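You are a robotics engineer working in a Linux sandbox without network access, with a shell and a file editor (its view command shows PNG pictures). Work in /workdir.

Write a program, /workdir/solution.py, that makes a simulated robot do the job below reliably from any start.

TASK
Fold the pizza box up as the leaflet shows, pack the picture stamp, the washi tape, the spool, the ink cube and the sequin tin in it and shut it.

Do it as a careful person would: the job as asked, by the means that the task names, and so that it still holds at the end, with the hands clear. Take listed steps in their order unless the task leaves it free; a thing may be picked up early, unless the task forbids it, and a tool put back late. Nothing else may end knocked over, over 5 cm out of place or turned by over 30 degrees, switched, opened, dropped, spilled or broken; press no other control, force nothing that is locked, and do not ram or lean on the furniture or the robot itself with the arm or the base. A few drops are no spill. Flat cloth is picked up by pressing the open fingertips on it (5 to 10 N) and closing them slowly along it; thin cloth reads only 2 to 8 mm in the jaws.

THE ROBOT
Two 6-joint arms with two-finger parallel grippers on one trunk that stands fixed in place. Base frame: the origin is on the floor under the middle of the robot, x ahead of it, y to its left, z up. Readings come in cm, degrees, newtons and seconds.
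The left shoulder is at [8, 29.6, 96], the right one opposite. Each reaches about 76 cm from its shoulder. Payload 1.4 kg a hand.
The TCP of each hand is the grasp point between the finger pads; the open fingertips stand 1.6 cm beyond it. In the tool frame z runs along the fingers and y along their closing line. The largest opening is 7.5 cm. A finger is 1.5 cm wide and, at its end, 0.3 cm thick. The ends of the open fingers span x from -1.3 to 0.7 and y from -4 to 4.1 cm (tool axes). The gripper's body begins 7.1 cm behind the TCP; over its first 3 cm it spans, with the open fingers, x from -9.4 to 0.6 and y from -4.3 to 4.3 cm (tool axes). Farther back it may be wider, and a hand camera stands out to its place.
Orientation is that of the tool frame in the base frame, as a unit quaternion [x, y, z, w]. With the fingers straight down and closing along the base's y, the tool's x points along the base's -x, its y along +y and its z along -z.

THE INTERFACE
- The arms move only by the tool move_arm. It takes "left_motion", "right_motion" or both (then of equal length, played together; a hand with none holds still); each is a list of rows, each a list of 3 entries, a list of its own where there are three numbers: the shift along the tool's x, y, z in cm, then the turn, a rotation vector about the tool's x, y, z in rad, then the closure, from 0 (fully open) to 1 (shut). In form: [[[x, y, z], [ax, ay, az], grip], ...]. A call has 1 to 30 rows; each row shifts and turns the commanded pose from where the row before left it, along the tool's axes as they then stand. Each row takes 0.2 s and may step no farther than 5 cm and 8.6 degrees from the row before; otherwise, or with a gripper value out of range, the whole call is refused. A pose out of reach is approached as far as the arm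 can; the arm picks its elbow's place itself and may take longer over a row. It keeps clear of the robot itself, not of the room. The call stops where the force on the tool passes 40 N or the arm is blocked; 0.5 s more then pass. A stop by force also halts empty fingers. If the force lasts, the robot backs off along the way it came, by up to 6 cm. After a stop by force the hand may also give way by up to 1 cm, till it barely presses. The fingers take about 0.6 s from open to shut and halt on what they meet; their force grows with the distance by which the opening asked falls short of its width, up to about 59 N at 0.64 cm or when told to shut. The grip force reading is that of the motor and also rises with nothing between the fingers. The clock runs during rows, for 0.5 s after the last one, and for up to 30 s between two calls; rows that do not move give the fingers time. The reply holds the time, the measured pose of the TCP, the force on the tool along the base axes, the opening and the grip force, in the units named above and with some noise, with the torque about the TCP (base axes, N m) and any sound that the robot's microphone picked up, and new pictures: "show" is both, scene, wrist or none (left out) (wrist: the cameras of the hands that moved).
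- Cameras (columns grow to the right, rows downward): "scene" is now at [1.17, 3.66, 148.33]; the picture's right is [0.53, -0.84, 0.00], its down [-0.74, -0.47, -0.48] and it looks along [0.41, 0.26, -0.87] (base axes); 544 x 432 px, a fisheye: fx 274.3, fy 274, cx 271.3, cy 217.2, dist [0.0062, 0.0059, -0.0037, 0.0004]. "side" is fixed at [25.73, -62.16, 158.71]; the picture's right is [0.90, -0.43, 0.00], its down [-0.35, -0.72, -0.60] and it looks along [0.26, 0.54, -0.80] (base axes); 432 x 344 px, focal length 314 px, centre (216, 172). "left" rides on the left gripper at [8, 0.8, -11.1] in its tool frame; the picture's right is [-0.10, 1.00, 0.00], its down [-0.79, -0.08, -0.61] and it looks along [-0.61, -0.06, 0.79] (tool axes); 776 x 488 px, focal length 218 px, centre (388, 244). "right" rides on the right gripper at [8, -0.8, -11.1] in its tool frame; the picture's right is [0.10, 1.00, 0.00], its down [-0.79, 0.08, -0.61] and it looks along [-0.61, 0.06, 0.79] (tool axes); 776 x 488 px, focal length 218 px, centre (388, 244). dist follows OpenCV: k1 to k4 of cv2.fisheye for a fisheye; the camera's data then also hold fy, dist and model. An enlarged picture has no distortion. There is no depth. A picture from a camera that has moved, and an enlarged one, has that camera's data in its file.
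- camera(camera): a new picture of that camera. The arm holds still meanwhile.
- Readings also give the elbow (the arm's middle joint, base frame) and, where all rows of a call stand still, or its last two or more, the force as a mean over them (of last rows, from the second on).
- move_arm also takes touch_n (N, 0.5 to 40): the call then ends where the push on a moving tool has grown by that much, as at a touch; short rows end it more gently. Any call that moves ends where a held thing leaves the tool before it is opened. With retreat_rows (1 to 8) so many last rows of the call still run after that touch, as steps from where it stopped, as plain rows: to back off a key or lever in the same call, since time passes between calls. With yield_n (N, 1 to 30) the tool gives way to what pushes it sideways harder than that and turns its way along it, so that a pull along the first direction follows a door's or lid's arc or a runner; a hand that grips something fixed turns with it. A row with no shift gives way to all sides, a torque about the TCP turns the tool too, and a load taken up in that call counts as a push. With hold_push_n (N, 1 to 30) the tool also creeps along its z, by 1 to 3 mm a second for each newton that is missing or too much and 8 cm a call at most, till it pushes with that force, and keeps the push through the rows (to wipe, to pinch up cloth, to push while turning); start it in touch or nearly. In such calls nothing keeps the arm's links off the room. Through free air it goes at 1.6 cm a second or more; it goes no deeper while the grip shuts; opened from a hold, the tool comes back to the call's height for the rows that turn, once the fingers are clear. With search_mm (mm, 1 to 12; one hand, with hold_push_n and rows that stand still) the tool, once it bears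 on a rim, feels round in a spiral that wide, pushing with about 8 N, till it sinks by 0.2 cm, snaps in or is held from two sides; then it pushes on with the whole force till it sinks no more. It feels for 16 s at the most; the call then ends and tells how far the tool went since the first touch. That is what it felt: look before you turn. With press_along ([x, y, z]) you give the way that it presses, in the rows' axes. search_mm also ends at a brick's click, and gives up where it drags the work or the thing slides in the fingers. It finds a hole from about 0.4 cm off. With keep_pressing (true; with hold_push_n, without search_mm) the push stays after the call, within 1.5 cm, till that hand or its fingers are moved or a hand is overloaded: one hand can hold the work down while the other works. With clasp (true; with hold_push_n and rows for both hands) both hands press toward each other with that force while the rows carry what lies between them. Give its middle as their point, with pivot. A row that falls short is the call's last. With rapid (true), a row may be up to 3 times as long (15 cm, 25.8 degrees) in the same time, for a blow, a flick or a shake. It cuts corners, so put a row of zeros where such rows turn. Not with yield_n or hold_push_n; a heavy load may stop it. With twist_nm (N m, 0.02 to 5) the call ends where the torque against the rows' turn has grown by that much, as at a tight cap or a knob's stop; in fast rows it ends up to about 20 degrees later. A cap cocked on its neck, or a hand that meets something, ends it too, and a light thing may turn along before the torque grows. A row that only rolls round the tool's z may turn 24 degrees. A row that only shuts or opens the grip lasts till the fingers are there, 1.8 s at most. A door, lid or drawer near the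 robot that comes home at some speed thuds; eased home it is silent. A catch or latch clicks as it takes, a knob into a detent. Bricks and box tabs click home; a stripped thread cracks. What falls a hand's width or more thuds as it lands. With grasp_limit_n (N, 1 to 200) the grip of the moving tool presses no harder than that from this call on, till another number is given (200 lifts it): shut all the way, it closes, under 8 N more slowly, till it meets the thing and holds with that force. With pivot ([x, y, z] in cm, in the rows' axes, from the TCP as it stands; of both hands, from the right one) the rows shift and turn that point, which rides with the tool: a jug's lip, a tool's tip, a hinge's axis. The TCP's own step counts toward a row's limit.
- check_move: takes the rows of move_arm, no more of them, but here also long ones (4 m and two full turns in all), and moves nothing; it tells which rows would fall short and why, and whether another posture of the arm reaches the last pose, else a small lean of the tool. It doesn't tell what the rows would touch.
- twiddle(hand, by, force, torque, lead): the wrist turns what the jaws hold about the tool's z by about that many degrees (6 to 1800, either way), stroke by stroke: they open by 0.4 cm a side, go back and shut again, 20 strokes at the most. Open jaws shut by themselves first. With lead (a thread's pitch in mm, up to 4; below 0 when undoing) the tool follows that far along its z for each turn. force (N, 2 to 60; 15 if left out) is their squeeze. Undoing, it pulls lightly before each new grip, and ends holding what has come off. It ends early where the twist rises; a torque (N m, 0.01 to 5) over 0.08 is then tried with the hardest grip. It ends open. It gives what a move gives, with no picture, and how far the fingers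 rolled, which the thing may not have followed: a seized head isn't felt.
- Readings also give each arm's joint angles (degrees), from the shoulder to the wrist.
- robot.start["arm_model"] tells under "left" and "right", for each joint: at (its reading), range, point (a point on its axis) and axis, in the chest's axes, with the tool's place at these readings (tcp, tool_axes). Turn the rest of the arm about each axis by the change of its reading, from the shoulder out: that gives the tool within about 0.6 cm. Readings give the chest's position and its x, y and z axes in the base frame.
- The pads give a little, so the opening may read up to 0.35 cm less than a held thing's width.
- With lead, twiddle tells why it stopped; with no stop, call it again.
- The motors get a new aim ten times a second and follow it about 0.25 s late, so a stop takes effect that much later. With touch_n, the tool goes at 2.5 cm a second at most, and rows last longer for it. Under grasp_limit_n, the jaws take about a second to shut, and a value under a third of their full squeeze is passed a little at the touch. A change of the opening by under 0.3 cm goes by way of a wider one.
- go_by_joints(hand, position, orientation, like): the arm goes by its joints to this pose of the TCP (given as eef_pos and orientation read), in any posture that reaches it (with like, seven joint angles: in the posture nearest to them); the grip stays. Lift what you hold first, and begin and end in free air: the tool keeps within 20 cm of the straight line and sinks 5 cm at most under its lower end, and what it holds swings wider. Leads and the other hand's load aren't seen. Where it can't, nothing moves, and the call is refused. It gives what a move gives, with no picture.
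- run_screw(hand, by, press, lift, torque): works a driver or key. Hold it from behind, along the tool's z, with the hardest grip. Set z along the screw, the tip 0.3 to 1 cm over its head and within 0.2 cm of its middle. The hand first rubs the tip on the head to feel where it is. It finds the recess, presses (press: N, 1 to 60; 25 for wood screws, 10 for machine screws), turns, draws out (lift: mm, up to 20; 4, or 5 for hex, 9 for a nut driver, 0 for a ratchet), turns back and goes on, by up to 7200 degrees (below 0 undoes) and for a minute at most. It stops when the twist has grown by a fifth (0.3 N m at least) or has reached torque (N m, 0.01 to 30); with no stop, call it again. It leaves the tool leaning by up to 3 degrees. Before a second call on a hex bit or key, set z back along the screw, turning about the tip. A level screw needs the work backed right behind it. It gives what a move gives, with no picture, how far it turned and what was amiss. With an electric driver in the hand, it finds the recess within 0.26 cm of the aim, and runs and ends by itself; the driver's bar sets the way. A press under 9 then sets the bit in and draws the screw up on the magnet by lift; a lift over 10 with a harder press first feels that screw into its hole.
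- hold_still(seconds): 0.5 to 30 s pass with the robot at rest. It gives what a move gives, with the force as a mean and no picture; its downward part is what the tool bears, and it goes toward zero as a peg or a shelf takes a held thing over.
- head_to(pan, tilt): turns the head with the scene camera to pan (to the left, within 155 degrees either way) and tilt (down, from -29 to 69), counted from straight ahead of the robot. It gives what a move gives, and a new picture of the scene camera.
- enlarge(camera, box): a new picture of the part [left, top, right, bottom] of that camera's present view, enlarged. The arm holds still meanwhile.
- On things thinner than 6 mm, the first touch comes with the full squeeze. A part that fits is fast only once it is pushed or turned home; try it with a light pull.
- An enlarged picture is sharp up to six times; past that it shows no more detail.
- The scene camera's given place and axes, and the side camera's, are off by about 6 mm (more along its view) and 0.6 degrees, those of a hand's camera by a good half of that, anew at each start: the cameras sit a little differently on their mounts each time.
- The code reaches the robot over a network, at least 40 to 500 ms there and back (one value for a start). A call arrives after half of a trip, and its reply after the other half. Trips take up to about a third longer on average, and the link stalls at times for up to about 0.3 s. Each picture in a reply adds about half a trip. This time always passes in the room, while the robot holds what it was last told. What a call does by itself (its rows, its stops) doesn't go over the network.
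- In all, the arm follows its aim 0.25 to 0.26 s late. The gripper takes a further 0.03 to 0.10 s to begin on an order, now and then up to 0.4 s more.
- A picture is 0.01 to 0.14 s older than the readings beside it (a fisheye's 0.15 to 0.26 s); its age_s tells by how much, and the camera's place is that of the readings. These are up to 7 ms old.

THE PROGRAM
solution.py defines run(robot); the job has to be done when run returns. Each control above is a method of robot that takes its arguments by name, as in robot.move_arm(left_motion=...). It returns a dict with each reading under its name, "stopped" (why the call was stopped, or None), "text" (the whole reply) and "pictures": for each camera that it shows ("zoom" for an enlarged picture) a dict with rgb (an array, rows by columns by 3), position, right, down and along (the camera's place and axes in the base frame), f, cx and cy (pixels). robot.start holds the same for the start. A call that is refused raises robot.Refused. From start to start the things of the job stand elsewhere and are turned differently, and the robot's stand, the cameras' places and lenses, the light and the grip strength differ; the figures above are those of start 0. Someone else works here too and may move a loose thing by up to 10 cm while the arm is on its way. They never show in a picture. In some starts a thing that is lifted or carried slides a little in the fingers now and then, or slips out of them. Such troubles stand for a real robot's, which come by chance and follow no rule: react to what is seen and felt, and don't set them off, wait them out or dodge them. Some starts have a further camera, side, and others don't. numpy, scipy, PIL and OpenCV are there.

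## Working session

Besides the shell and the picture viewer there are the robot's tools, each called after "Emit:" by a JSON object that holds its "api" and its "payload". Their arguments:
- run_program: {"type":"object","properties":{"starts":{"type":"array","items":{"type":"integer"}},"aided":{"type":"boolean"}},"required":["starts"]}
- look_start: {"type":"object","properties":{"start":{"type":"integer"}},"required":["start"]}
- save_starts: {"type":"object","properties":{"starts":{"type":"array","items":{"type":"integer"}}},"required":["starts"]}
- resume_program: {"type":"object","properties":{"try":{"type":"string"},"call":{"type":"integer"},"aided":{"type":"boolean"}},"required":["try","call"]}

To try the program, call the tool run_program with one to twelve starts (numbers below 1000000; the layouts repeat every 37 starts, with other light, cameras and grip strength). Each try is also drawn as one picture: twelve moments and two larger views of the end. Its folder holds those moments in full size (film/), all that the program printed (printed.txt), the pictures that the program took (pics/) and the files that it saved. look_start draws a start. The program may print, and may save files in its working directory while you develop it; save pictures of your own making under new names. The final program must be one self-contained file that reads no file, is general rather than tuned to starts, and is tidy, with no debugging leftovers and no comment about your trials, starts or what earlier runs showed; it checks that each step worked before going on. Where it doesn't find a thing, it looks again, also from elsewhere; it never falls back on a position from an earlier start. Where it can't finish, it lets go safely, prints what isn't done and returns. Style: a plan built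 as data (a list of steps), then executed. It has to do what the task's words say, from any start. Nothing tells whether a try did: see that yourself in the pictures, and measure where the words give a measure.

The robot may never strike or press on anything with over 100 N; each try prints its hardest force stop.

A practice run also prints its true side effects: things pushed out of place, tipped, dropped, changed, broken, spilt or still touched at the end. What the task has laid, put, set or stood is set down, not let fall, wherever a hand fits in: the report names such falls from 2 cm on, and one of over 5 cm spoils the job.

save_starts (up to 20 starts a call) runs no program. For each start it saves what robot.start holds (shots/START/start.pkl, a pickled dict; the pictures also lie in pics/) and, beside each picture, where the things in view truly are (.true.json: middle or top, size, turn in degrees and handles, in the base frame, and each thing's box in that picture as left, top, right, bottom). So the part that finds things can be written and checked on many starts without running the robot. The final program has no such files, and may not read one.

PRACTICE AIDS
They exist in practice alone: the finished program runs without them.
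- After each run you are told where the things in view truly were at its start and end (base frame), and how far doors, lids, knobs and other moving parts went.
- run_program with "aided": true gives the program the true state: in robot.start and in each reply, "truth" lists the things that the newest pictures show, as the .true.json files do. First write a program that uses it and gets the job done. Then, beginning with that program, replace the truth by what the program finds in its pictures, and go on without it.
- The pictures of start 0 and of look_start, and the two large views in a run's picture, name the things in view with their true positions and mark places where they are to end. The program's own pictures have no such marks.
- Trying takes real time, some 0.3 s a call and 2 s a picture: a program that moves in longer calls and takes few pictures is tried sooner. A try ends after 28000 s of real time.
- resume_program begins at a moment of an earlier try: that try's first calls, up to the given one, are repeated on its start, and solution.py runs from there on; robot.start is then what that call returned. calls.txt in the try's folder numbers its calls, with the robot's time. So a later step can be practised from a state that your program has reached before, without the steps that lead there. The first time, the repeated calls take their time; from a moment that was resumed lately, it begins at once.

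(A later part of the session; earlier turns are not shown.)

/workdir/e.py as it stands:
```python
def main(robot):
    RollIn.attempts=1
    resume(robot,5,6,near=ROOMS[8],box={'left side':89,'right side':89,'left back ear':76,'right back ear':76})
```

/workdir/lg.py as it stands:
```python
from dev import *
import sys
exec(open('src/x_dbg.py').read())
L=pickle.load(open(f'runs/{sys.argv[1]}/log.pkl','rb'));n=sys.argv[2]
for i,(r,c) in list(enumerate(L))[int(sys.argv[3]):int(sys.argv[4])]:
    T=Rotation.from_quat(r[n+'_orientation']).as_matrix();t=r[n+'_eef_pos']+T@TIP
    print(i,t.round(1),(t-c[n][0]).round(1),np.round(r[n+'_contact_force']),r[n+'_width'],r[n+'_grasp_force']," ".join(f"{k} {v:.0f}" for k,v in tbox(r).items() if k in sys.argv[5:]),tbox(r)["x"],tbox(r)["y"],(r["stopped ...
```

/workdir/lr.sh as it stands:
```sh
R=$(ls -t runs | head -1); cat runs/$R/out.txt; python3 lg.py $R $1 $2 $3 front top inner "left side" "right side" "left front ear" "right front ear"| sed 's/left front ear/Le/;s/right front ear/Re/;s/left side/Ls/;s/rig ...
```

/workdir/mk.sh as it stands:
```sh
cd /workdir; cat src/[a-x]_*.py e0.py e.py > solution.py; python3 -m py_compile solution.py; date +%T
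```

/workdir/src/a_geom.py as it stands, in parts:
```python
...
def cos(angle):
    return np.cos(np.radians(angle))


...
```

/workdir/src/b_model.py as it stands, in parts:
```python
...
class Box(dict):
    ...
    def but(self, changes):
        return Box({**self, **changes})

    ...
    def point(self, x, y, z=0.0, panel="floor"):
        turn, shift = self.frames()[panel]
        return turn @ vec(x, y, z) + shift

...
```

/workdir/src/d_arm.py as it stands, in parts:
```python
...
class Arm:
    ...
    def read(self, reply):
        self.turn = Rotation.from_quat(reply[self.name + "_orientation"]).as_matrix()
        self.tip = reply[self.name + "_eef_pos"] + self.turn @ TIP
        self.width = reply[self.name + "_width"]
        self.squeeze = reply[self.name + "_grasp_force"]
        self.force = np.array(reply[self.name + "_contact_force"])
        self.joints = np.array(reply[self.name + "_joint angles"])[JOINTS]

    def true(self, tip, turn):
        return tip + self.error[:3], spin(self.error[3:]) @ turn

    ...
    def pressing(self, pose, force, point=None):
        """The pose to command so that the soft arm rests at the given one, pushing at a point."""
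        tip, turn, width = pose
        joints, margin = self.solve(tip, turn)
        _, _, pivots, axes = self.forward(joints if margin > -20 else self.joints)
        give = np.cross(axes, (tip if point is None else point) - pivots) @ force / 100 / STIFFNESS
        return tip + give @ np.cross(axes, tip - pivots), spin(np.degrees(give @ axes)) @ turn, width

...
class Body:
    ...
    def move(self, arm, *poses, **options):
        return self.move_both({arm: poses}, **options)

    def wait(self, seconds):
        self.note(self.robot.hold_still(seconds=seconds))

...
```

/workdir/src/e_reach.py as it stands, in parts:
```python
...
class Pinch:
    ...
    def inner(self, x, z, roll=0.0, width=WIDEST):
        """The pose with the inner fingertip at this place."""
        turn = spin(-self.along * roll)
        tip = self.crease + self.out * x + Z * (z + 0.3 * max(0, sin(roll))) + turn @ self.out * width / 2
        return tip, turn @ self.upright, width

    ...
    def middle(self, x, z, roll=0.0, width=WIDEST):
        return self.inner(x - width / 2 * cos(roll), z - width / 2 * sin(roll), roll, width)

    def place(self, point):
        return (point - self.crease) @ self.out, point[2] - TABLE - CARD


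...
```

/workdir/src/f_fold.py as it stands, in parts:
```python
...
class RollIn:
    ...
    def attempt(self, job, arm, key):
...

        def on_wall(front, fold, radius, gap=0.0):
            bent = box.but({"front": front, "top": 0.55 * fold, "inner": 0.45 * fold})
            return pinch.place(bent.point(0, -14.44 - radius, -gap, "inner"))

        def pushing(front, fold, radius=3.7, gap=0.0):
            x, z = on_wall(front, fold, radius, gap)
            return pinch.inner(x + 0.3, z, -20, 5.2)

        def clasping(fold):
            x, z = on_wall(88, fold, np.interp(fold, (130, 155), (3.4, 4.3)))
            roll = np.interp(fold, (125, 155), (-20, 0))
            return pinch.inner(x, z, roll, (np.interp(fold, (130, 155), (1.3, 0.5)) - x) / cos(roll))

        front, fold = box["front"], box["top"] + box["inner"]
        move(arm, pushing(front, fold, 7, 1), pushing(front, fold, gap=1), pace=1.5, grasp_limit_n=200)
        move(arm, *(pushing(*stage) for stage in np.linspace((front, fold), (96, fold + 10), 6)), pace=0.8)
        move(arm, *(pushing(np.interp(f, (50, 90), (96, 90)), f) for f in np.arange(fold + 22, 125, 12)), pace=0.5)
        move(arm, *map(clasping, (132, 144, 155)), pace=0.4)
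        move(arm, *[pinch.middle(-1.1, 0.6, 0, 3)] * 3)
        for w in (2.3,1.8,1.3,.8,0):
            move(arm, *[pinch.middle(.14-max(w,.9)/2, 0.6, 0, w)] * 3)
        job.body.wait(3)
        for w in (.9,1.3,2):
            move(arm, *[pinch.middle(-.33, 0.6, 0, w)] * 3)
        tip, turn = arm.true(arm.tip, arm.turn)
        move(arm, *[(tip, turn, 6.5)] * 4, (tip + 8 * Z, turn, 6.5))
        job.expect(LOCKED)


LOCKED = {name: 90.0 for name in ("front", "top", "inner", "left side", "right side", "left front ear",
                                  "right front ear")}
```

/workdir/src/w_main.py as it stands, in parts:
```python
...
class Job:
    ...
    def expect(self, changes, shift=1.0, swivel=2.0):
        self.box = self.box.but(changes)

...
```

```bash
cd /workdir && python3 - <<'E'
s=open('src/f_fold.py').read()
a=s.index("        for w in (2.3,1.8");b=s.index("        tip, turn = arm.true(arm.tip, arm.turn)\n        move(arm, *[(tip, turn, 6.5)]")
s=s[:a]+'''        move(arm, *[pinch.middle(.14-max(w,.9)/2, 2.5, 0, w) for w in (2.3,1.8,1.3,.8,0,0,0)], grasp_limit_n=20)
        for z in np.arange(2.5,0,-.25):
            move(arm, arm.pressing(pinch.middle(-.33, z, 0, 0), -Z*min(28,10+(2.5-z)*25)), pace=.4)
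            if arm.force[2]>34: break
        job.body.wait(3)
        for w in (1.3,2):
            move(arm, *[pinch.middle(-.33, 1, 0, w)] * 3)
'''+s[b:]
s=s.replace("        move(arm, *[pinch.middle(-1.1, 0.6, 0, 3)] * 3)\n","").replace("np.interp(fold, (130, 155), (3.4, 4.3))","3.2")
open('src/f_fold.py','w').write(s)
E
sh mk.sh
```

```text
16:50:15
```

Emit:
{"api": "resume_program", "payload": {"try": "054_start8", "call": 213, "aided": true}}

```text
start 8: the program ran to its end; ended at 525 s after 27 calls; force stops 0; side effects: swap box lid is still touched; picture: runs/056_start8/film.png
truly, at the start (base frame, cm): pizza box middle [39.3, -10.4, 74.1], turned 179.0 degrees; picture stamp middle [46.9, 28.5, 75.9], turned -79.0 degrees; pizza box inside top [39.3, -10.6, 74.3], turned 179.0 degrees; washi tape middle [56.1, 29.5, 75.7], turned -85.0 degrees; spool middle [52.2, 21.7, 76.3], turned -85.0 degrees; ink cube middle [42.6, 20.6, 75.8], turned -94.0 degrees; sequin tin middle [37.8, 27.6, 75.9], turned -85.0 degrees; pizza box right side middle [28.6, -10.2, 74.1], turned to -0.0 degrees (shut 90.0, open 0.0); pizza box right front ear middle [28.9, 1.1, 74.1], turned to -0.0 degrees (shut 90.0, open 0.0); pizza box front wall middle [39.6, 0.8, 74.1], turned to -0.0 degrees (shut 90.0, open 0.0); pizza box wall top middle [39.6, 3.7, 74.1], turned to -0.0 degrees (shut 90.0, open 0.0); pizza box right back ear middle [28.4, -21.4, 74.1], turned to 0.0 degrees (shut 90.0, open 0.0); pizza box inner wall middle [39.7, 6.6, 74.1], turned to -0.0 degrees (shut 90.0, open 0.0); pizza box back wall middle [39.1, -21.6, 74.1], turned to -0.0 degrees (shut 90.0, open 0.0); pizza box left side middle [50.0, -10.6, 74.1], turned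 to -0.0 degrees (shut 90.0, open 0.0); pizza box left front ear middle [50.3, 0.6, 74.1], turned to -0.0 degrees (shut 90.0, open 0.0)
truly, at the end (base frame, cm): pizza box middle [38.1, -9.6, 74.2], turned 159.0 degrees; picture stamp middle [46.9, 28.5, 75.9], turned -79.0 degrees; pizza box inside top [38.0, -9.7, 74.3], turned 159.0 degrees; washi tape middle [56.1, 29.5, 75.7], turned -85.0 degrees; spool middle [52.2, 21.7, 76.3], turned -85.0 degrees; ink cube middle [42.6, 20.6, 75.8], turned -94.0 degrees; sequin tin middle [37.8, 27.6, 75.9], turned -85.0 degrees; pizza box lid middle [30.3, -30.1, 74.1], turned to 0.0 degrees (shut 90.0, open 0.0); pizza box lid flap middle [26.7, -39.6, 74.1], turned to 0.1 degrees (shut 90.0, open 0.0); pizza box inner wall middle [41.5, -0.7, 79.8], turned to 63.8 degrees (shut 90.0, open 0.0); pizza box left lid wing middle [39.2, -33.8, 74.1], turned to 0.1 degrees (shut 90.0, open 0.0); pizza box right lid wing middle [21.1, -26.9, 74.1], turned to 0.1 degrees (shut 90.0, open 0.0); pizza box wall top middle [42.3, 1.5, 78.5], turned to 41.6 degrees (shut 90.0, open 0.0); pizza box front wall middle [41.7, 0.0, 76.2], turned to 51.6 degrees (shut 90.0, open 0.0); pizza box right front ear middle [36.2, 0.3, 76.8], turned to 86.1 degrees (shut 90.0, open 0.0); pizza box left front ear middle [46.1, -3.5, 76.8], turned to 86.1 degrees (shut 90.0, open 0.0)
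truly, parts that move: pizza box right side turns from 90 (shut) to 0 (open) degrees: -0 at the start, -0 to 88.6 on the way, 88.6 at the end; pizza box right front ear turns from 90 (shut) to 0 (open) degrees: -0 at the start, -0 to 97.4 on the way, 86.1 at the end; pizza box front wall turns from 90 (shut) to 0 (open) degrees: -0 at the start, -0 to 91.1 on the way, 51.6 at the end; pizza box wall top turns from 90 (shut) to 0 (open) degrees: -0 at the start, -0 to 76.8 on the way, 41.6 at the end; pizza box right back ear turns from 90 (shut) to 0 (open) degrees: 0 at the start, 0 to 0 on the way, 0 at the end; pizza box inner wall turns from 90 (shut) to 0 (open) degrees: -0 at the start, -0 to 110.3 on the way, 63.8 at the end; pizza box back wall turns from 90 (shut) to 0 (open) degrees: -0 at the start, -0 to -0 on the way, -0 at the end; pizza box left side turns from 90 (shut) to 0 (open) degrees: -0 at the start, -0 to -0 on the way, -0 at the end
```

```bash
cd /workdir; sh lr.sh left 3 70 | sed 's/Rs 0 //;s/Ls 0 //'
```

```text
 L0 c3/1 t483 r m0.7 x 38.1 y -9.6 yaw 159 front 47 top 3 inner 10 Rside 89 Rfear 80 Rbear 76 Lside 89 Lfear 80 Lbear 76
 L2 c27/23 t525 l m0.9 front 52 top 42 inner 64 Rfear 86 Lfear 86
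TROUBLE the inner wall did not come right in 1 attempts
3 [44.8 7.9 80.7] [-0. -0. 0.2] [ 2. -0. 2.] 5.17 0.1 front 47 top 3 inner 10 Re 80 Le 80 38.1 -9.6 
4 [41.6 -0.4 82.9] [0.1 0.2 0.3] [-7. 7. 1.] 5.16 0.1 front 91 top 8 inner 14 Re 91 Le 91 38.1 -9.6 
5 [40.9 -3. 78.1] [-0.1 -1. 0.8] [-1. -1. 7.] 5.21 1.9 front 91 top 55 inner 38 Re 97 Le 97 38.1 -9.6 
6 [41.2 -2. 77.5] [ 0.1 -0.4 0.6] [-5. 4. 6.] 2.58 2.7 front 90 top 74 inner 66 Re 92 Le 92 38.1 -9.6 
7 [41.4 -1.6 77.5] [ 0. -0.4 0.4] [ 6. -5. 2.] 1.33 15.3 front 90 top 77 inner 90 Re 91 Le 91 38.1 -9.6 
8 [41.3 -1.6 77.2] [ 0.7 -0.9 1.1] [ 2. -3. 15.] 1.29 16.2 front 90 top 76 inner 91 Re 90 Le 91 38.1 -9.6 
9 [41.1 -1.4 77. ] [ 0.9 -1.2 1.7] [-1. 0. 23.] 1.29 16.7 front 90 top 76 inner 91 Re 90 Le 90 38.1 -9.6 
10 [40.9 -1.2 76.3] [ 1.1 -1.4 1.9] [-4. 2. 27.] 1.34 18.7 front 90 top 76 inner 92 Re 90 Le 90 38.1 -9.6 
11 [40.9 -1.2 75.8] [ 1.5 -1.7 2.2] [-4. 3. 32.] 1.39 20.7 front 90 top 76 inner 92 Re 90 Le 91 38.1 -9.6 
12 [40.8 -1.2 75.7] [ 1.4 -1.7 2.3] [-3. 3. 34.] 1.4 21.4 front 90 top 75 inner 92 Re 90 Le 91 38.1 -9.6 
13 [40.8 -1.3 75.4] [ 1.5 -1.7 2.3] [-1. 1. 33.] 1.45 20.9 front 90 top 75 inner 93 Re 90 Le 90 38.1 -9.6 
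14 [41. -1.1 74.1] [ 1.6 -1.6 1.2] [ 1. -1. 17.] 0.9 18.3 front 90 top 70 inner 110 Re 90 Le 90 38.1 -9.6 
15 [40.9 -1.1 74.1] [ 1.6 -1.6 1.4] [-1. 1. 20.] 0.89 18.2 front 90 top 70 inner 110 Re 90 Le 90 38.1 -9.6 
16 [40.9 -1.1 73.9] [ 1.5 -1.6 1.6] [ 1. 1. 23.] 0.89 17.3 front 90 top 70 inner 110 Re 90 Le 90 38.1 -9.6 
17 [40.8 -1.1 73.9] [ 1.5 -1.6 1.7] [-1. 2. 24.] 0.89 17.3 front 90 top 70 inner 110 Re 90 Le 90 38.1 -9.6 
18 [40.8 -1.1 73.9] [ 1.5 -1.6 1.7] [-1. 2. 24.] 0.89 17.6 front 90 top 70 inner 110 Re 90 Le 90 38.1 -9.6 
19 [41.3 -1.6 75.5] [-0. -0.4 -0. ] [ 1. 0. -0.] 1.34 1.8 front 90 top 68 inner 106 Re 90 Le 90 38.1 -9.6 
20 [41.2 -1.8 75.6] [-0.1 -0.6 -0. ] [ 0. -0. 1.] 2.05 0.8 front 89 top 66 inner 99 Rs 89 Re 90 Le 90 38.1 -9.6 
21 [41.2 -1.9 83.5] [-0.1 -0.2 -0. ] [-2. 0. -4.] 6.51 0.0 front 52 top 42 inner 64 Re 86 Le 86 38.1 -9.6 
22 [41.2 -1.1 88.1] [-0.2 -0.2 0. ] [-1. -0. -1.] 7.49 0.1 front 52 top 42 inner 64 Re 86 Le 86 38.1 -9.6 
```

```bash
cd /workdir && python3 - <<'E'
s=open('src/f_fold.py').read()
a=s.index("        move(arm, *[pinch.middle(.14-max");b=s.index("        for z in np.arange(2.5")
s=s[:a]+'''        move(arm, *[pinch.middle(.14-max(w,.9)/2, 0.6, 0, w) for w in (3,3,2.6,2.2,1.8,1.3,.8,.8,.8)], pace=.5)
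        move(arm, *[pinch.middle(-.33,z,0,1.25) for z in (.6,.6,3,3)],pace=.5)
        move(arm, *[pinch.middle(-.33,3,0,0)]*4,grasp_limit_n=20)
'''+s[b:]
open('src/f_fold.py','w').write(s)
E
sh mk.sh
```

```text
16:52:41
```

Emit:
{"api": "resume_program", "payload": {"try": "054_start8", "call": 213, "aided": true}}

```text
start 8: the program ran to its end; ended at 529 s after 29 calls; force stops 0; side effects: swap box lid is still touched; picture: runs/057_start8/film.png
truly, at the start (base frame, cm): pizza box middle [39.3, -10.4, 74.1], turned 179.0 degrees; picture stamp middle [46.9, 28.5, 75.9], turned -79.0 degrees; pizza box inside top [39.3, -10.6, 74.3], turned 179.0 degrees; washi tape middle [56.1, 29.5, 75.7], turned -85.0 degrees; spool middle [52.2, 21.7, 76.3], turned -85.0 degrees; ink cube middle [42.6, 20.6, 75.8], turned -94.0 degrees; sequin tin middle [37.8, 27.6, 75.9], turned -85.0 degrees; pizza box right side middle [28.6, -10.2, 74.1], turned to -0.0 degrees (shut 90.0, open 0.0); pizza box right front ear middle [28.9, 1.1, 74.1], turned to -0.0 degrees (shut 90.0, open 0.0); pizza box front wall middle [39.6, 0.8, 74.1], turned to -0.0 degrees (shut 90.0, open 0.0); pizza box wall top middle [39.6, 3.7, 74.1], turned to -0.0 degrees (shut 90.0, open 0.0); pizza box right back ear middle [28.4, -21.4, 74.1], turned to 0.0 degrees (shut 90.0, open 0.0); pizza box inner wall middle [39.7, 6.6, 74.1], turned to -0.0 degrees (shut 90.0, open 0.0); pizza box back wall middle [39.1, -21.6, 74.1], turned to -0.0 degrees (shut 90.0, open 0.0); pizza box left side middle [50.0, -10.6, 74.1], turned to -0.0 degrees (shut 90.0, open 0.0); pizza box left front ear middle [50.3, 0.6, 74.1], turned to -0.0 degrees (shut 90.0, open 0.0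)
truly, at the end (base frame, cm): pizza box middle [37.9, -9.5, 74.2], turned 160.0 degrees; picture stamp middle [46.9, 28.5, 75.9], turned -79.0 degrees; pizza box inside top [37.9, -9.6, 74.3], turned 160.0 degrees; washi tape middle [56.1, 29.5, 75.7], turned -85.0 degrees; spool middle [52.2, 21.7, 76.3], turned -85.0 degrees; ink cube middle [42.6, 20.6, 75.8], turned -94.0 degrees; sequin tin middle [37.8, 27.6, 75.9], turned -85.0 degrees; pizza box lid middle [30.3, -30.0, 74.1], turned to 0.0 degrees (shut 90.0, open 0.0); pizza box lid flap middle [26.7, -39.6, 74.2], turned to 0.4 degrees (shut 90.0, open 0.0); pizza box inner wall middle [41.3, -0.5, 79.8], turned to 70.7 degrees (shut 90.0, open 0.0); pizza box left lid wing middle [39.2, -33.7, 74.1], turned to 0.1 degrees (shut 90.0, open 0.0); pizza box right lid wing middle [21.1, -26.9, 74.1], turned to 0.1 degrees (shut 90.0, open 0.0); pizza box wall top middle [42.1, 1.6, 78.5], turned to 34.6 degrees (shut 90.0, open 0.0); pizza box front wall middle [41.5, 0.1, 76.2], turned to 51.6 degrees (shut 90.0, open 0.0); pizza box left front ear middle [45.9, -3.3, 76.8], turned to 85.7 degrees (shut 90.0, open 0.0); pizza box right front ear middle [36.0, 0.4, 76.8], turned to 85.7 degrees (shut 90.0, open 0.0)
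truly, parts that move: pizza box right side turns from 90 (shut) to 0 (open) degrees: -0 at the start, -0 to 88.1 on the way, 88.1 at the end; pizza box right front ear turns from 90 (shut) to 0 (open) degrees: -0 at the start, -0 to 97.3 on the way, 85.7 at the end; pizza box front wall turns from 90 (shut) to 0 (open) degrees: -0 at the start, -0 to 91.1 on the way, 51.6 at the end; pizza box wall top turns from 90 (shut) to 0 (open) degrees: -0 at the start, -0 to 62.1 on the way, 34.6 at the end; pizza box right back ear turns from 90 (shut) to 0 (open) degrees: 0 at the start, 0 to 0 on the way, 0 at the end; pizza box inner wall turns from 90 (shut) to 0 (open) degrees: -0 at the start, -0 to 123.6 on the way, 70.7 at the end; pizza box back wall turns from 90 (shut) to 0 (open) degrees: -0 at the start, -0 to -0 on the way, -0 at the end; pizza box left side turns from 90 (shut) to 0 (open) degrees: -0 at the start, -0 to -0 on the way, -0 at the end
```

```bash
cd /workdir; sh lr.sh left 6 70 | sed 's/Rs 0 //;s/Ls 0 //'
```

```text
 L0 c3/1 t483 r m0.7 x 38.1 y -9.6 yaw 159 front 47 top 3 inner 10 Rside 89 Rfear 80 Rbear 76 Lside 89 Lfear 80 Lbear 76
 L2 c29/25 t529 l m0.9 front 52 top 35 inner 71 Rfear 86 Lfear 86
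TROUBLE the inner wall did not come right in 1 attempts
6 [41.2 -2.1 77.7] [ 0. -0.4 0.8] [-6. 6. 8.] 2.57 4.2 front 90 top 52 inner 85 Re 93 Le 93 38.1 -9.6 
7 [41.6 -1.3 75.5] [ 0.2 -0.1 0.2] [ 4. -4. 2.] 0.84 22.9 front 90 top 58 inner 121 Re 90 Le 90 38.1 -9.6 
8 [41.3 -1.4 77.9] [-0. -0.2 0.2] [ 6. -6. -0.] 1.37 3.8 front 90 top 44 inner 119 Re 90 Le 90 37.9 -9.5 
9 [41.3 -1.4 77.8] [-0. -0.1 0.2] [ 1. -1. -0.] 0.91 25.4 front 90 top 50 inner 124 Re 90 Le 90 37.9 -9.5 
10 [41.2 -1.3 77.5] [ 0.5 -0.7 1.3] [ 2. -1. 18.] 0.89 22.3 front 90 top 57 inner 121 Re 90 Le 90 37.9 -9.5 
11 [41.1 -1. 77.1] [ 0.8 -0.8 1.8] [-2. 2. 25.] 0.89 22.2 front 90 top 59 inner 120 Re 90 Le 90 37.9 -9.5 
12 [41. -0.9 76.3] [ 1.2 -1.1 1.9] [-2. 1. 27.] 0.88 24.2 front 90 top 60 inner 119 Re 90 Le 90 37.9 -9.5 
13 [40.9 -0.9 75.6] [ 1.4 -1.4 1.9] [-1. 2. 26.] 0.88 24.1 front 90 top 60 inner 119 Re 90 Le 90 37.9 -9.5 
14 [40.8 -1. 75.4] [ 1.4 -1.4 1.9] [-1. 1. 27.] 0.89 23.9 front 90 top 61 inner 119 Re 90 Le 90 37.9 -9.5 
15 [40.8 -1. 75.1] [ 1.4 -1.4 1.9] [-0. 0. 28.] 0.89 24.7 front 90 top 61 inner 119 Re 90 Le 90 37.9 -9.5 
16 [40.9 -0.9 74.9] [ 1.5 -1.4 2. ] [-0. 1. 28.] 0.89 24.4 front 90 top 61 inner 119 Re 90 Le 90 37.9 -9.5 
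17 [40.8 -0.9 74.6] [ 1.4 -1.4 1.9] [-2. 2. 28.] 0.9 24.5 front 90 top 61 inner 119 Re 90 Le 90 37.9 -9.5 
18 [40.8 -0.9 74.4] [ 1.4 -1.5 2. ] [-1. 1. 27.] 0.89 24.9 front 90 top 61 inner 118 Re 90 Le 90 37.9 -9.5 
19 [40.8 -1. 74.2] [ 1.5 -1.5 2. ] [ 1. 0. 28.] 0.89 24.2 front 90 top 61 inner 118 Re 90 Le 90 37.9 -9.5 
20 [40.9 -1. 74.1] [ 1.6 -1.6 1.9] [-0. -0. 27.] 0.89 22.9 front 90 top 62 inner 118 Re 90 Le 90 37.9 -9.5 
21 [41.1 -1.4 75.7] [-0.2 -0.2 0. ] [ 0. -2. -2.] 1.3 1.3 front 90 top 58 inner 117 Re 90 Le 90 37.9 -9.5 
22 [41.1 -1.6 75.7] [-0.3 -0.4 0.1] [-0. -0. -2.] 2.02 0.4 front 90 top 53 inner 114 Rs 88 Re 90 Le 90 37.9 -9.5 
23 [41.1 -1.7 83.9] [-0. -0.1 0.2] [-1. 2. -1.] 6.54 0.1 front 52 top 35 inner 71 Re 86 Le 86 37.9 -9.5 
24 [41.6 -1.2 88.5] [ 0.2 -0.3 0.4] [-6. 6. -1.] 7.5 0.0 front 52 top 35 inner 71 Re 86 Le 86 37.9 -9.5 
```

```bash
cd /workdir; python3 - <<'E'
s=open('src/f_fold.py').read()
a=s.index("        def on_wall(front");b=s.index("        job.expect(LOCKED)")
s=s[:a]+'''        def on_wall(front, fold, radius, gap=0.0):
            top = min(93, 0.72 * fold)
            bent = box.but({"front": front, "top": top, "inner": fold - top})
            return pinch.place(bent.point(0, -14.44 - radius, -gap, "inner"))

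        def pushing(front, fold, radius=2.5, gap=0.0):
            x, z = on_wall(front, fold, radius, gap)
            return pinch.inner(x + 0.3, z, -20, 5.2)

        def clasping(fold):
            x, z = on_wall(88, fold, 2.8)
            roll = np.interp(fold, (125, 155), (-20, 0))
            return pinch.inner(x, z, roll, (np.interp(fold, (130, 155), (1.3, 0.5)) - x) / cos(roll))

        front, fold = box["front"], box["top"] + box["inner"]
        move(arm, pushing(front, fold, 7, 1), pushing(front, fold, gap=1), pace=1.5, grasp_limit_n=200)
        move(arm, *(pushing(*stage) for stage in np.linspace((front, fold), (94, fold + 10), 6)), pace=0.8)
        for f in np.arange(fold + 22, 135, 12):
            move(arm, pushing(np.interp(f, (50, 90), (94, 86)), f) , pace=0.4)
        job.body.wait(3)
        for f in (138,147,155): move(arm, clasping(f), pace=0.4)
        move(arm, pinch.middle(-1.1, 0.6, 0, 3), pace=.4)
        for w in (2.3,1.8,1.3,.8,0):
            move(arm, *[pinch.middle(.14-max(w,.9)/2, 0.6, 0, w)] * 3)
        job.body.wait(3)
        for w in (1.1,2):
            move(arm, *[pinch.middle(-.33, 0.6, 0, w)] * 3)
        tip, turn = arm.true(arm.tip, arm.turn)
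        move(arm, *[(tip, turn, 6.5)] * 4, (tip + 8 * Z, turn, 6.5))
'''+s[b:]
open('src/f_fold.py','w').write(s)
E
sh mk.sh
```

```text
16:55:48
```

Emit:
{"api": "resume_program", "payload": {"try": "054_start8", "call": 213, "aided": true}}

```text
start 8: the program ran to its end; ended at 534 s after 36 calls; force stops 0; side effects: none; picture: runs/058_start8/film.png
truly, at the start (base frame, cm): pizza box middle [39.3, -10.4, 74.1], turned 179.0 degrees; picture stamp middle [46.9, 28.5, 75.9], turned -79.0 degrees; pizza box inside top [39.3, -10.6, 74.3], turned 179.0 degrees; washi tape middle [56.1, 29.5, 75.7], turned -85.0 degrees; spool middle [52.2, 21.7, 76.3], turned -85.0 degrees; ink cube middle [42.6, 20.6, 75.8], turned -94.0 degrees; sequin tin middle [37.8, 27.6, 75.9], turned -85.0 degrees; pizza box right side middle [28.6, -10.2, 74.1], turned to -0.0 degrees (shut 90.0, open 0.0); pizza box right front ear middle [28.9, 1.1, 74.1], turned to -0.0 degrees (shut 90.0, open 0.0); pizza box front wall middle [39.6, 0.8, 74.1], turned to -0.0 degrees (shut 90.0, open 0.0); pizza box wall top middle [39.6, 3.7, 74.1], turned to -0.0 degrees (shut 90.0, open 0.0); pizza box right back ear middle [28.4, -21.4, 74.1], turned to 0.0 degrees (shut 90.0, open 0.0); pizza box inner wall middle [39.7, 6.6, 74.1], turned to -0.0 degrees (shut 90.0, open 0.0); pizza box back wall middle [39.1, -21.6, 74.1], turned to -0.0 degrees (shut 90.0, open 0.0); pizza box left side middle [50.0, -10.6, 74.1], turned to -0.0 degrees (shut 90.0, open 0.0); pizza box left front ear middle [50.3, 0.6, 74.1], turned to -0.0 degrees (shut 90.0, open 0.0)
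truly, at the end (base frame, cm): pizza box middle [38.1, -9.7, 74.2], turned 159.0 degrees; picture stamp middle [46.9, 28.5, 75.9], turned -79.0 degrees; pizza box inside top [38.1, -9.9, 74.3], turned 159.0 degrees; washi tape middle [56.1, 29.5, 75.7], turned -85.0 degrees; spool middle [52.2, 21.7, 76.3], turned -85.0 degrees; ink cube middle [42.6, 20.6, 75.8], turned -94.0 degrees; sequin tin middle [37.8, 27.6, 75.9], turned -85.0 degrees; pizza box lid middle [30.2, -30.1, 74.1], turned to 0.0 degrees (shut 90.0, open 0.0); pizza box lid flap middle [26.5, -39.7, 74.2], turned to 0.1 degrees (shut 90.0, open 0.0); pizza box inner wall middle [41.5, -1.0, 79.7], turned to 62.9 degrees (shut 90.0, open 0.0); pizza box left lid wing middle [39.1, -34.0, 74.2], turned to 0.1 degrees (shut 90.0, open 0.0); pizza box right lid wing middle [21.1, -27.0, 74.2], turned to 0.1 degrees (shut 90.0, open 0.0); pizza box wall top middle [42.4, 1.2, 78.5], turned to 45.1 degrees (shut 90.0, open 0.0); pizza box front wall middle [41.8, -0.2, 76.2], turned to 52.3 degrees (shut 90.0, open 0.0); pizza box right front ear middle [36.3, 0.2, 76.8], turned to 86.1 degrees (shut 90.0, open 0.0); pizza box left front ear middle [46.2, -3.7, 76.8], turned to 86.1 degrees (shut 90.0, open 0.0)
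truly, parts that move: pizza box right side turns from 90 (shut) to 0 (open) degrees: -0 at the start, -0 to 89.1 on the way, 88.5 at the end; pizza box right front ear turns from 90 (shut) to 0 (open) degrees: -0 at the start, -0 to 98.1 on the way, 86.1 at the end; pizza box front wall turns from 90 (shut) to 0 (open) degrees: -0 at the start, -0 to 91.3 on the way, 52.3 at the end; pizza box wall top turns from 90 (shut) to 0 (open) degrees: -0 at the start, -0 to 86.2 on the way, 45.1 at the end; pizza box right back ear turns from 90 (shut) to 0 (open) degrees: 0 at the start, 0 to 0 on the way, 0 at the end; pizza box inner wall turns from 90 (shut) to 0 (open) degrees: -0 at the start, -0 to 110.1 on the way, 62.9 at the end; pizza box back wall turns from 90 (shut) to 0 (open) degrees: -0 at the start, -0 to -0 on the way, -0 at the end; pizza box left side turns from 90 (shut) to 0 (open) degrees: -0 at the start, -0 to -0 on the way, -0 at the end
```

```bash
cd /workdir; sh lr.sh left 4 70 | sed 's/Rs 0 //;s/Ls 0 //'
```

```text
 L0 c3/1 t483 r m0.7 x 38.1 y -9.6 yaw 159 front 47 top 3 inner 10 Rside 89 Rfear 80 Rbear 76 Lside 89 Lfear 80 Lbear 76
  !! 18 stopped in row 1 (left hand): the held t []
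  !! 19 stopped in row 1 (left hand): the held t []
  !! 24 stopped in row 3 (left hand): the held t []
 L2 c36/32 t534 l m0.9 front 52 top 45 inner 63 Rfear 86 Lfear 86
TROUBLE the inner wall did not come right in 1 attempts
4 [41.9 0.4 81.8] [0. 0.2 0.1] [-6. 6. 1.] 5.17 0.0 front 90 top 6 inner 12 Re 90 Le 90 38.1 -9.6 
5 [41.7 -0. 81.6] [0.1 0.3 0.3] [-0. 4. 2.] 5.17 0.1 front 91 top 10 inner 15 Re 91 Le 91 38.1 -9.6 
6 [41.6 -0.5 81.2] [0.1 0.3 0.3] [-3. 5. 3.] 5.17 0.0 front 91 top 15 inner 20 Re 92 Le 92 38.1 -9.6 
7 [41.5 -0.6 81. ] [0.1 0.3 0.5] [0. 2. 5.] 5.17 0.0 front 91 top 16 inner 22 Re 92 Le 92 38.1 -9.6 
8 [41.4 -1. 80.7] [ 0. -0. 0.6] [-4. 6. 6.] 5.15 0.0 front 91 top 23 inner 23 Re 94 Le 94 38.1 -9.6 
9 [41.4 -1.2 80.3] [-0.1 -0.3 0.6] [1. 1. 6.] 5.16 0.6 front 91 top 30 inner 24 Re 94 Le 94 38.1 -9.6 
10 [41.3 -1.5 79.9] [-0.1 -0.6 0.8] [-1. 1. 6.] 5.16 0.3 front 91 top 37 inner 24 Re 95 Le 95 38.1 -9.6 
11 [41.2 -1.7 79.3] [-0.2 -0.8 0.8] [-0. 1. 8.] 5.19 1.1 front 91 top 47 inner 24 Re 97 Le 97 38.1 -9.6 
12 [41.3 -1.7 78.9] [-0.2 -0.9 1. ] [-1. -0. 8.] 5.19 1.7 front 91 top 52 inner 27 Re 98 Le 98 38.1 -9.6 
13 [41.3 -1.8 78.4] [-0.2 -1.2 1.1] [-1. -1. 8.] 5.2 1.2 front 91 top 50 inner 37 Re 98 Le 98 38.1 -9.6 
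14 [41.3 -1.8 78.4] [-0.2 -1.2 1. ] [-2. 0. 7.] 5.18 1.3 front 91 top 51 inner 37 Re 97 Le 97 38.1 -9.6 
15 [41. -2.3 78.1] [-0.2 -0.7 0.8] [ 2. -1. 6.] 3.67 0.3 front 91 top 57 inner 54 Re 95 Le 95 38.1 -9.6 
16 [41.1 -2.2 77.8] [-0.1 -0.7 0.6] [-4. 3. 4.] 2.99 1.1 front 90 top 65 inner 61 Re 93 Le 93 38.1 -9.6 
17 [41.2 -2. 77.7] [ 0. -0.4 0.5] [ 1. -1. 4.] 2.7 1.6 front 88 top 73 inner 66 Re 89 Le 89 38.1 -9.6 stopped in row 1 (
18 [41.2 -1.9 77.8] [ 0. -0.4 0.6] [ 2. -2. -1.] 2.15 4.2 front 90 top 76 inner 69 Re 91 Le 91 38.1 -9.6 stopped in row 1 (
19 [41.3 -1.8 77.6] [ 0.1 -0.2 0.4] [-0. -1. 7.] 2.16 2.2 front 89 top 79 inner 69 Re 90 Le 90 38.1 -9.6 
20 [41.1 -2.2 75.3] [ 0.1 -0.3 0. ] [ 6. -6. 0.] 2.77 1.5 front 88 top 86 inner 71 Rs 89 Re 90 Le 90 38.1 -9.6 
21 [41.2 -2.1 75.2] [ 0.1 -0.2 -0. ] [ 3. -2. 1.] 2.31 1.3 front 88 top 80 inner 83 Rs 89 Re 90 Le 90 38.1 -9.6 
22 [41.2 -1.9 75.2] [ 0.1 -0.3 -0. ] [ 4. -3. 2.] 1.86 8.3 front 89 top 78 inner 90 Re 90 Le 90 38.1 -9.7 
23 [41.4 -1.6 75.2] [ 0.2 -0.2 0. ] [-1. 0. 1.] 1.38 0.1 front 90 top 72 inner 107 Re 90 Le 90 38.1 -9.7 stopped in row 3 (
24 [41.2 -1.3 75.1] [-0.1 0.1 -0.1] [ 5. -5. -2.] 1.38 0.0 front 90 top 72 inner 107 Re 90 Le 90 38.1 -9.7 
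25 [41.2 -1.2 75.1] [-0.2 -0. -0.1] [-2. 0. 0.] 0.9 30.9 front 90 top 74 inner 107 Re 90 Le 90 38.1 -9.6 
26 [41.2 -1.2 75.1] [-0.2 -0. -0.1] [-1. 1. -0.] 0.9 30.4 front 90 top 74 inner 107 Re 90 Le 90 38.1 -9.6 
27 [41.2 -1.2 75.1] [-0.1 -0. -0.1] [-1. -1. 0.] 0.9 30.9 front 90 top 74 inner 107 Re 90 Le 90 38.1 -9.6 
28 [41.2 -1.2 75.1] [-0.1 0. -0.1] [-6. 5. 1.] 0.89 41.4 front 90 top 70 inner 110 Re 90 Le 90 38.1 -9.6 
29 [41.2 -1.3 75.2] [-0.1 -0.1 -0. ] [-1. 1. -0.] 1.97 1.8 front 89 top 68 inner 99 Rs 88 Re 90 Le 90 38.3 -9.2 
30 [41.3 -1.2 83. ] [ 0. 0.1 -0.2] [ 8. -7. -0.] 6.47 0.0 front 52 top 45 inner 63 Re 86 Le 86 38.1 -9.7 
31 [41.4 -1. 88.1] [-0. -0.1 -0.1] [-7. 5. -2.] 7.48 0.0 front 52 top 45 inner 63 Re 86 Le 86 38.1 -9.7 
```

```bash
cd /workdir && python3 - <<'E'
s=open('src/f_fold.py').read()
a=s.index("        for f in np.arange(fold + 22, 135, 12):");b=s.index("        tip, turn = arm.true(arm.tip, arm.turn)\n        move(arm, *[(tip, turn, 6.5)]")
s=s[:a]+'''        move(arm, *(pushing(94, f) for f in np.linspace(fold + 10, 90, 6)), pace=0.4)
        job.body.wait(3)
        move(arm, *(pushing(*stage, gap=0.6) for stage in ((94, 70), (90, 50), (78, 45))), pace=0.8)
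        for f in np.arange(60, 135, 12):
            move(arm, pushing(84, f, 3), pace=0.4)
        for f in (140,150): move(arm, clasping(f), pace=0.4)
        job.body.wait(20)
        move(arm, pinch.middle(-1.3, 0.6, 0, 3.4), pace=.6)
        move(arm, *[pinch.middle(.14-max(w,.9)/2, 0.6, 0, w) for w in (2.6,1.8,.8,0,0)])
        job.body.wait(3)
        for w in (1.3,2):
            move(arm, *[pinch.middle(-.33, 0.6, 0, w)] * 3)
'''+s[b:]
open('src/f_fold.py','w').write(s)
E
sh mk.sh
```

```text
16:58:13
```

Emit:
{"api": "resume_program", "payload": {"try": "054_start8", "call": 213, "aided": true}}

```text
start 8: the program ran to its end; ended at 548 s after 29 calls; force stops 0; side effects: swap box lid is still touched; picture: runs/059_start8/film.png
truly, at the start (base frame, cm): pizza box middle [39.3, -10.4, 74.1], turned 179.0 degrees; picture stamp middle [46.9, 28.5, 75.9], turned -79.0 degrees; pizza box inside top [39.3, -10.6, 74.3], turned 179.0 degrees; washi tape middle [56.1, 29.5, 75.7], turned -85.0 degrees; spool middle [52.2, 21.7, 76.3], turned -85.0 degrees; ink cube middle [42.6, 20.6, 75.8], turned -94.0 degrees; sequin tin middle [37.8, 27.6, 75.9], turned -85.0 degrees; pizza box right side middle [28.6, -10.2, 74.1], turned to -0.0 degrees (shut 90.0, open 0.0); pizza box right front ear middle [28.9, 1.1, 74.1], turned to -0.0 degrees (shut 90.0, open 0.0); pizza box front wall middle [39.6, 0.8, 74.1], turned to -0.0 degrees (shut 90.0, open 0.0); pizza box wall top middle [39.6, 3.7, 74.1], turned to -0.0 degrees (shut 90.0, open 0.0); pizza box right back ear middle [28.4, -21.4, 74.1], turned to 0.0 degrees (shut 90.0, open 0.0); pizza box inner wall middle [39.7, 6.6, 74.1], turned to -0.0 degrees (shut 90.0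, open 0.0); pizza box back wall middle [39.1, -21.6, 74.1], turned to -0.0 degrees (shut 90.0, open 0.0); pizza box left side middle [50.0, -10.6, 74.1], turned to -0.0 degrees (shut 90.0, open 0.0); pizza box left front ear middle [50.3, 0.6, 74.1], turned to -0.0 degrees (shut 90.0, open 0.0)
truly, at the end (base frame, cm): pizza box middle [38.1, -9.6, 74.2], turned 159.0 degrees; picture stamp middle [46.9, 28.5, 75.9], turned -79.0 degrees; pizza box inside top [38.0, -9.7, 74.3], turned 159.0 degrees; washi tape middle [56.1, 29.5, 75.7], turned -85.0 degrees; spool middle [52.2, 21.7, 76.3], turned -85.0 degrees; ink cube middle [42.6, 20.6, 75.8], turned -94.0 degrees; sequin tin middle [37.8, 27.6, 75.9], turned -85.0 degrees; pizza box lid middle [30.3, -30.1, 74.1], turned to 0.0 degrees (shut 90.0, open 0.0); pizza box lid flap middle [26.7, -39.6, 74.1], turned to 0.1 degrees (shut 90.0, open 0.0); pizza box inner wall middle [41.4, -1.1, 79.4], turned to 62.3 degrees (shut 90.0, open 0.0); pizza box left lid wing middle [39.2, -33.8, 74.2], turned to 0.1 degrees (shut 90.0, open 0.0); pizza box right lid wing middle [21.1, -26.9, 74.1], turned to 0.1 degrees (shut 90.0, open 0.0); pizza box wall top middle [42.3, 1.3, 78.5], turned to 52.9 degrees (shut 90.0, open 0.0); pizza box front wall middle [41.7, 0.0, 76.2], turned to 52.4 degrees (shut 90.0, open 0.0); pizza box right front ear middle [36.2, 0.2, 76.7], turned to 87.2 degrees (shut 90.0, open 0.0); pizza box left front ear middle [46.1, -3.5, 76.8], turned to 86.5 degrees (shut 90.0, open 0.0)
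truly, parts that move: pizza box right side turns from 90 (shut) to 0 (open) degrees: -0 at the start, -0 to 90 on the way, 90 at the end; pizza box right front ear turns from 90 (shut) to 0 (open) degrees: -0 at the start, -0 to 98 on the way, 87.2 at the end; pizza box front wall turns from 90 (shut) to 0 (open) degrees: -0 at the start, -0 to 91.4 on the way, 52.4 at the end; pizza box wall top turns from 90 (shut) to 0 (open) degrees: -0 at the start, -0 to 95.9 on the way, 52.9 at the end; pizza box right back ear turns from 90 (shut) to 0 (open) degrees: 0 at the start, 0 to 0 on the way, 0 at the end; pizza box inner wall turns from 90 (shut) to 0 (open) degrees: -0 at the start, -0 to 110 on the way, 62.3 at the end; pizza box back wall turns from 90 (shut) to 0 (open) degrees: -0 at the start, -0 to -0 on the way, -0 at the end; pizza box left side turns from 90 (shut) to 0 (open) degrees: -0 at the start, -0 to -0 on the way, -0 at the end
```

```bash
cd /workdir; sh lr.sh left 4 70 | sed 's/Rs 0 //;s/Ls 0 //'
```

```text
 L0 c3/1 t483 r m0.7 x 38.1 y -9.6 yaw 159 front 47 top 3 inner 10 Rside 89 Rfear 80 Rbear 76 Lside 89 Lfear 80 Lbear 76
 L2 c29/25 t548 l m0.9 front 52 top 53 inner 62 Rfear 87 Lfear 86
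TROUBLE the inner wall did not come right in 1 attempts
4 [42. 0.4 81.8] [0.1 0.2 0.2] [-3. 5. 1.] 5.18 0.1 front 90 top 6 inner 12 Re 90 Le 90 38.1 -9.6 
5 [41.2 -1.7 79.5] [-0. -0.1 0.6] [-0. 2. 5.] 5.2 0.1 front 91 top 45 inner 23 Re 97 Le 98 38.1 -9.6 
6 [41.2 -1.7 79.5] [-0. -0.1 0.6] [-0. 2. 5.] 5.2 0.5 front 91 top 45 inner 23 Re 97 Le 98 38.1 -9.6 
7 [42.6 1.8 81.8] [0.1 0. 0. ] [-1. -1. -2.] 5.2 0.1 front 71 top 27 inner 12 Re 86 Le 86 38.1 -9.6 
8 [41.7 -0.3 81.4] [0.1 0.1 0.3] [-4. 4. 0.] 5.2 0.1 front 85 top 29 inner 12 Re 89 Le 89 38.1 -9.6 
9 [41.6 -0.8 81. ] [ 0.1 -0. 0.4] [1. 1. 3.] 5.2 0.1 front 87 top 33 inner 14 Re 89 Le 89 38.1 -9.6 
10 [41.4 -1.3 80.4] [ 0. -0.2 0.5] [-1. 1. 4.] 5.2 0.5 front 89 top 38 inner 17 Re 92 Le 92 38.1 -9.6 
11 [41.3 -1.7 79.8] [-0. -0.5 0.7] [-2. 2. 6.] 5.21 0.4 front 91 top 44 inner 20 Re 96 Le 96 38.1 -9.6 
12 [41.3 -1.9 79.2] [-0. -0.7 0.8] [-1. 1. 6.] 5.2 0.3 front 91 top 50 inner 22 Re 98 Le 98 38.1 -9.6 
13 [41.3 -2. 78.7] [-0.1 -0.9 0.9] [-3. 1. 7.] 5.2 0.8 front 91 top 53 inner 30 Re 98 Le 98 38.1 -9.6 
14 [41.4 -1.9 78.3] [-0.1 -1.1 1.2] [-0. 0. 8.] 5.18 1.3 front 91 top 52 inner 39 Re 98 Le 98 38.1 -9.6 
15 [41.1 -2.5 78.1] [-0.1 -0.9 0.8] [-6. 5. 6.] 3.49 0.3 front 91 top 64 inner 46 Re 95 Le 95 38.1 -9.6 
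16 [41.3 -1.8 77.8] [ 0.1 -0.2 0.6] [-6. 6. 6.] 1.89 4.4 front 88 top 93 inner 51 Re 90 Le 90 38.1 -9.6 
17 [41.4 -2.1 77.7] [ 0.2 -0.5 0.5] [-0. 0. 3.] 2.79 0.5 front 87 top 89 inner 42 Re 89 Le 89 38.1 -9.6 
18 [41.2 -2.5 75.6] [ 0.2 -0.4 0.3] [ 2. -2. 2.] 3.44 1.1 front 88 top 96 inner 52 Rs 90 Re 90 Le 90 38.1 -9.6 
19 [41.5 -1.5 75.7] [ 0.2 -0.3 0.4] [ 2. -2. 4.] 0.86 44.1 front 90 top 70 inner 110 Re 90 Le 90 38.1 -9.6 
20 [41.5 -1.5 75.7] [ 0.2 -0.3 0.4] [ 2. -2. 2.] 0.86 43.9 front 90 top 70 inner 110 Re 90 Le 90 38.1 -9.6 
21 [41.5 -1.7 75.5] [ 0.1 -0.5 0.2] [ 3. -3. -1.] 1.4 8.3 front 89 top 72 inner 101 Re 90 Le 90 38.1 -9.6 
22 [41.5 -1.8 75.5] [ 0.1 -0.6 0.3] [-2. 2. 0.] 2.01 0.4 front 89 top 71 inner 94 Rs 90 Re 90 Le 90 38.1 -9.6 
23 [41.4 -2. 83.7] [-0.1 -0.2 0.1] [ 2. 0. -2.] 6.47 0.0 front 52 top 53 inner 62 Re 87 Le 87 38.1 -9.6 
24 [41.3 -1.2 88.2] [-0.2 -0.2 0. ] [ 3. -2. -0.] 7.45 0.1 front 52 top 53 inner 62 Re 87 Le 86 38.1 -9.6 
```

```bash
cd /workdir; python3 - <<'E'
s=open('src/f_fold.py').read()
a=s.index("        move(arm, *(pushing(94, f) for f in np.linspace(fold + 10, 90, 6))");b=s.index("        job.expect(LOCKED)")
s=s[:a]+'''        move(arm, *(pushing(np.interp(f, (50, 90), (94, 82)), f) for f in np.linspace(fold + 10, 132, 10)), pace=0.4)
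        move(arm, *map(clasping, (140, 150)), pace=0.4)
        move(arm, pinch.middle(-1.3, 0.8, 0, 3.4), pace=.5)
        job.body.wait(12)
        move(arm, *[pinch.middle(.14-max(w,.9)/2, 0.5, 0, w) for w in (3,2.6,2.2,1.8,1.3,.8,0,0,0)], grasp_limit_n=16)
        move(arm, *[pinch.middle(-.33, 0.5, 0, 0)] * 8, grasp_limit_n=4)
        move(arm, *[pinch.middle(-.33, 0.1, 0, 0)] * 5)
        for w in (1.4,2):
            move(arm, *[pinch.middle(-.33, 0.1, 0, w)] * 4)
        move(arm, pinch.middle(-.33, 7, 0, 2), *[pinch.middle(-.5, 7, 0, 0)]*5, grasp_limit_n=200)
        for f in (0,12,20,28):
            move(arm, *[arm.pressing(pinch.middle(-.55, 5.0, 0, 0), -Z*f)]*3, pace=.4)
        move(arm, pinch.middle(-.55, 5.0, 0, 0), pinch.middle(-.5, 9, 0, 0), pace=.5)
'''+s[b:]
open('src/f_fold.py','w').write(s)
E
sh mk.sh
```

```text
17:14:04
```

Emit:
{"api": "resume_program", "payload": {"try": "054_start8", "call": 213, "aided": true}}

```text
start 8: the program ran to its end; ended at 540 s after 25 calls; force stops 0; side effects: swap box lid is still touched; picture: runs/060_start8/film.png
truly, at the start (base frame, cm): pizza box middle [39.3, -10.4, 74.1], turned 179.0 degrees; picture stamp middle [46.9, 28.5, 75.9], turned -79.0 degrees; pizza box inside top [39.3, -10.6, 74.3], turned 179.0 degrees; washi tape middle [56.1, 29.5, 75.7], turned -85.0 degrees; spool middle [52.2, 21.7, 76.3], turned -85.0 degrees; ink cube middle [42.6, 20.6, 75.8], turned -94.0 degrees; sequin tin middle [37.8, 27.6, 75.9], turned -85.0 degrees; pizza box right side middle [28.6, -10.2, 74.1], turned to -0.0 degrees (shut 90.0, open 0.0); pizza box right front ear middle [28.9, 1.1, 74.1], turned to -0.0 degrees (shut 90.0, open 0.0); pizza box front wall middle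 [39.6, 0.8, 74.1], turned to -0.0 degrees (shut 90.0, open 0.0); pizza box wall top middle [39.6, 3.7, 74.1], turned to -0.0 degrees (shut 90.0, open 0.0); pizza box right back ear middle [28.4, -21.4, 74.1], turned to 0.0 degrees (shut 90.0, open 0.0); pizza box inner wall middle [39.7, 6.6, 74.1], turned to -0.0 degrees (shut 90.0, open 0.0); pizza box back wall middle [39.1, -21.6, 74.1], turned to -0.0 degrees (shut 90.0, open 0.0); pizza box left side middle [50.0, -10.6, 74.1], turned to -0.0 degrees (shut 90.0, open 0.0); pizza box left front ear middle [50.3, 0.6, 74.1], turned to -0.0 degrees (shut 90.0, open 0.0)
truly, at the end (base frame, cm): pizza box middle [38.1, -9.6, 74.2], turned 159.0 degrees; picture stamp middle [46.9, 28.5, 75.9], turned -79.0 degrees; pizza box inside top [38.0, -9.7, 74.3], turned 159.0 degrees; washi tape middle [56.1, 29.5, 75.7], turned -85.0 degrees; spool middle [52.2, 21.7, 76.3], turned -85.0 degrees; ink cube middle [42.6, 20.6, 75.8], turned -94.0 degrees; sequin tin middle [37.8, 27.6, 75.9], turned -85.0 degrees; pizza box lid middle [30.3, -30.1, 74.1], turned to -0.0 degrees (shut 90.0, open 0.0); pizza box lid flap middle [26.7, -39.6, 74.1], turned to 0.1 degrees (shut 90.0, open 0.0); pizza box inner wall middle [41.5, -0.7, 80.2], turned to 39.4 degrees (shut 90.0, open 0.0); pizza box left lid wing middle [39.2, -33.8, 74.2], turned to 0.1 degrees (shut 90.0, open 0.0); pizza box right lid wing middle [21.1, -26.9, 74.1], turned to 0.1 degrees (shut 90.0, open 0.0); pizza box wall top middle [42.3, 1.4, 78.5], turned to 56.1 degrees (shut 90.0, open 0.0); pizza box front wall middle [41.7, 0.0, 76.2], turned to 51.3 degrees (shut 90.0, open 0.0); pizza box right front ear middle [36.2, 0.2, 76.7], turned to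 87.3 degrees (shut 90.0, open 0.0); pizza box left front ear middle [46.1, -3.5, 76.8], turned to 86.2 degrees (shut 90.0, open 0.0)
truly, parts that move: pizza box right side turns from 90 (shut) to 0 (open) degrees: -0 at the start, -0 to 90 on the way, 90 at the end; pizza box right front ear turns from 90 (shut) to 0 (open) degrees: -0 at the start, -0 to 97.8 on the way, 87.3 at the end; pizza box front wall turns from 90 (shut) to 0 (open) degrees: -0 at the start, -0 to 91.3 on the way, 51.3 at the end; pizza box wall top turns from 90 (shut) to 0 (open) degrees: -0 at the start, -0 to 95.7 on the way, 56.1 at the end; pizza box right back ear turns from 90 (shut) to 0 (open) degrees: 0 at the start, 0 to 0 on the way, 0 at the end; pizza box inner wall turns from 90 (shut) to 0 (open) degrees: -0 at the start, -0 to 68.1 on the way, 39.4 at the end; pizza box back wall turns from 90 (shut) to 0 (open) degrees: -0 at the start, -0 to -0 on the way, -0 at the end; pizza box left side turns from 90 (shut) to 0 (open) degrees: -0 at the start, -0 to -0 on the way, -0 at the end
```

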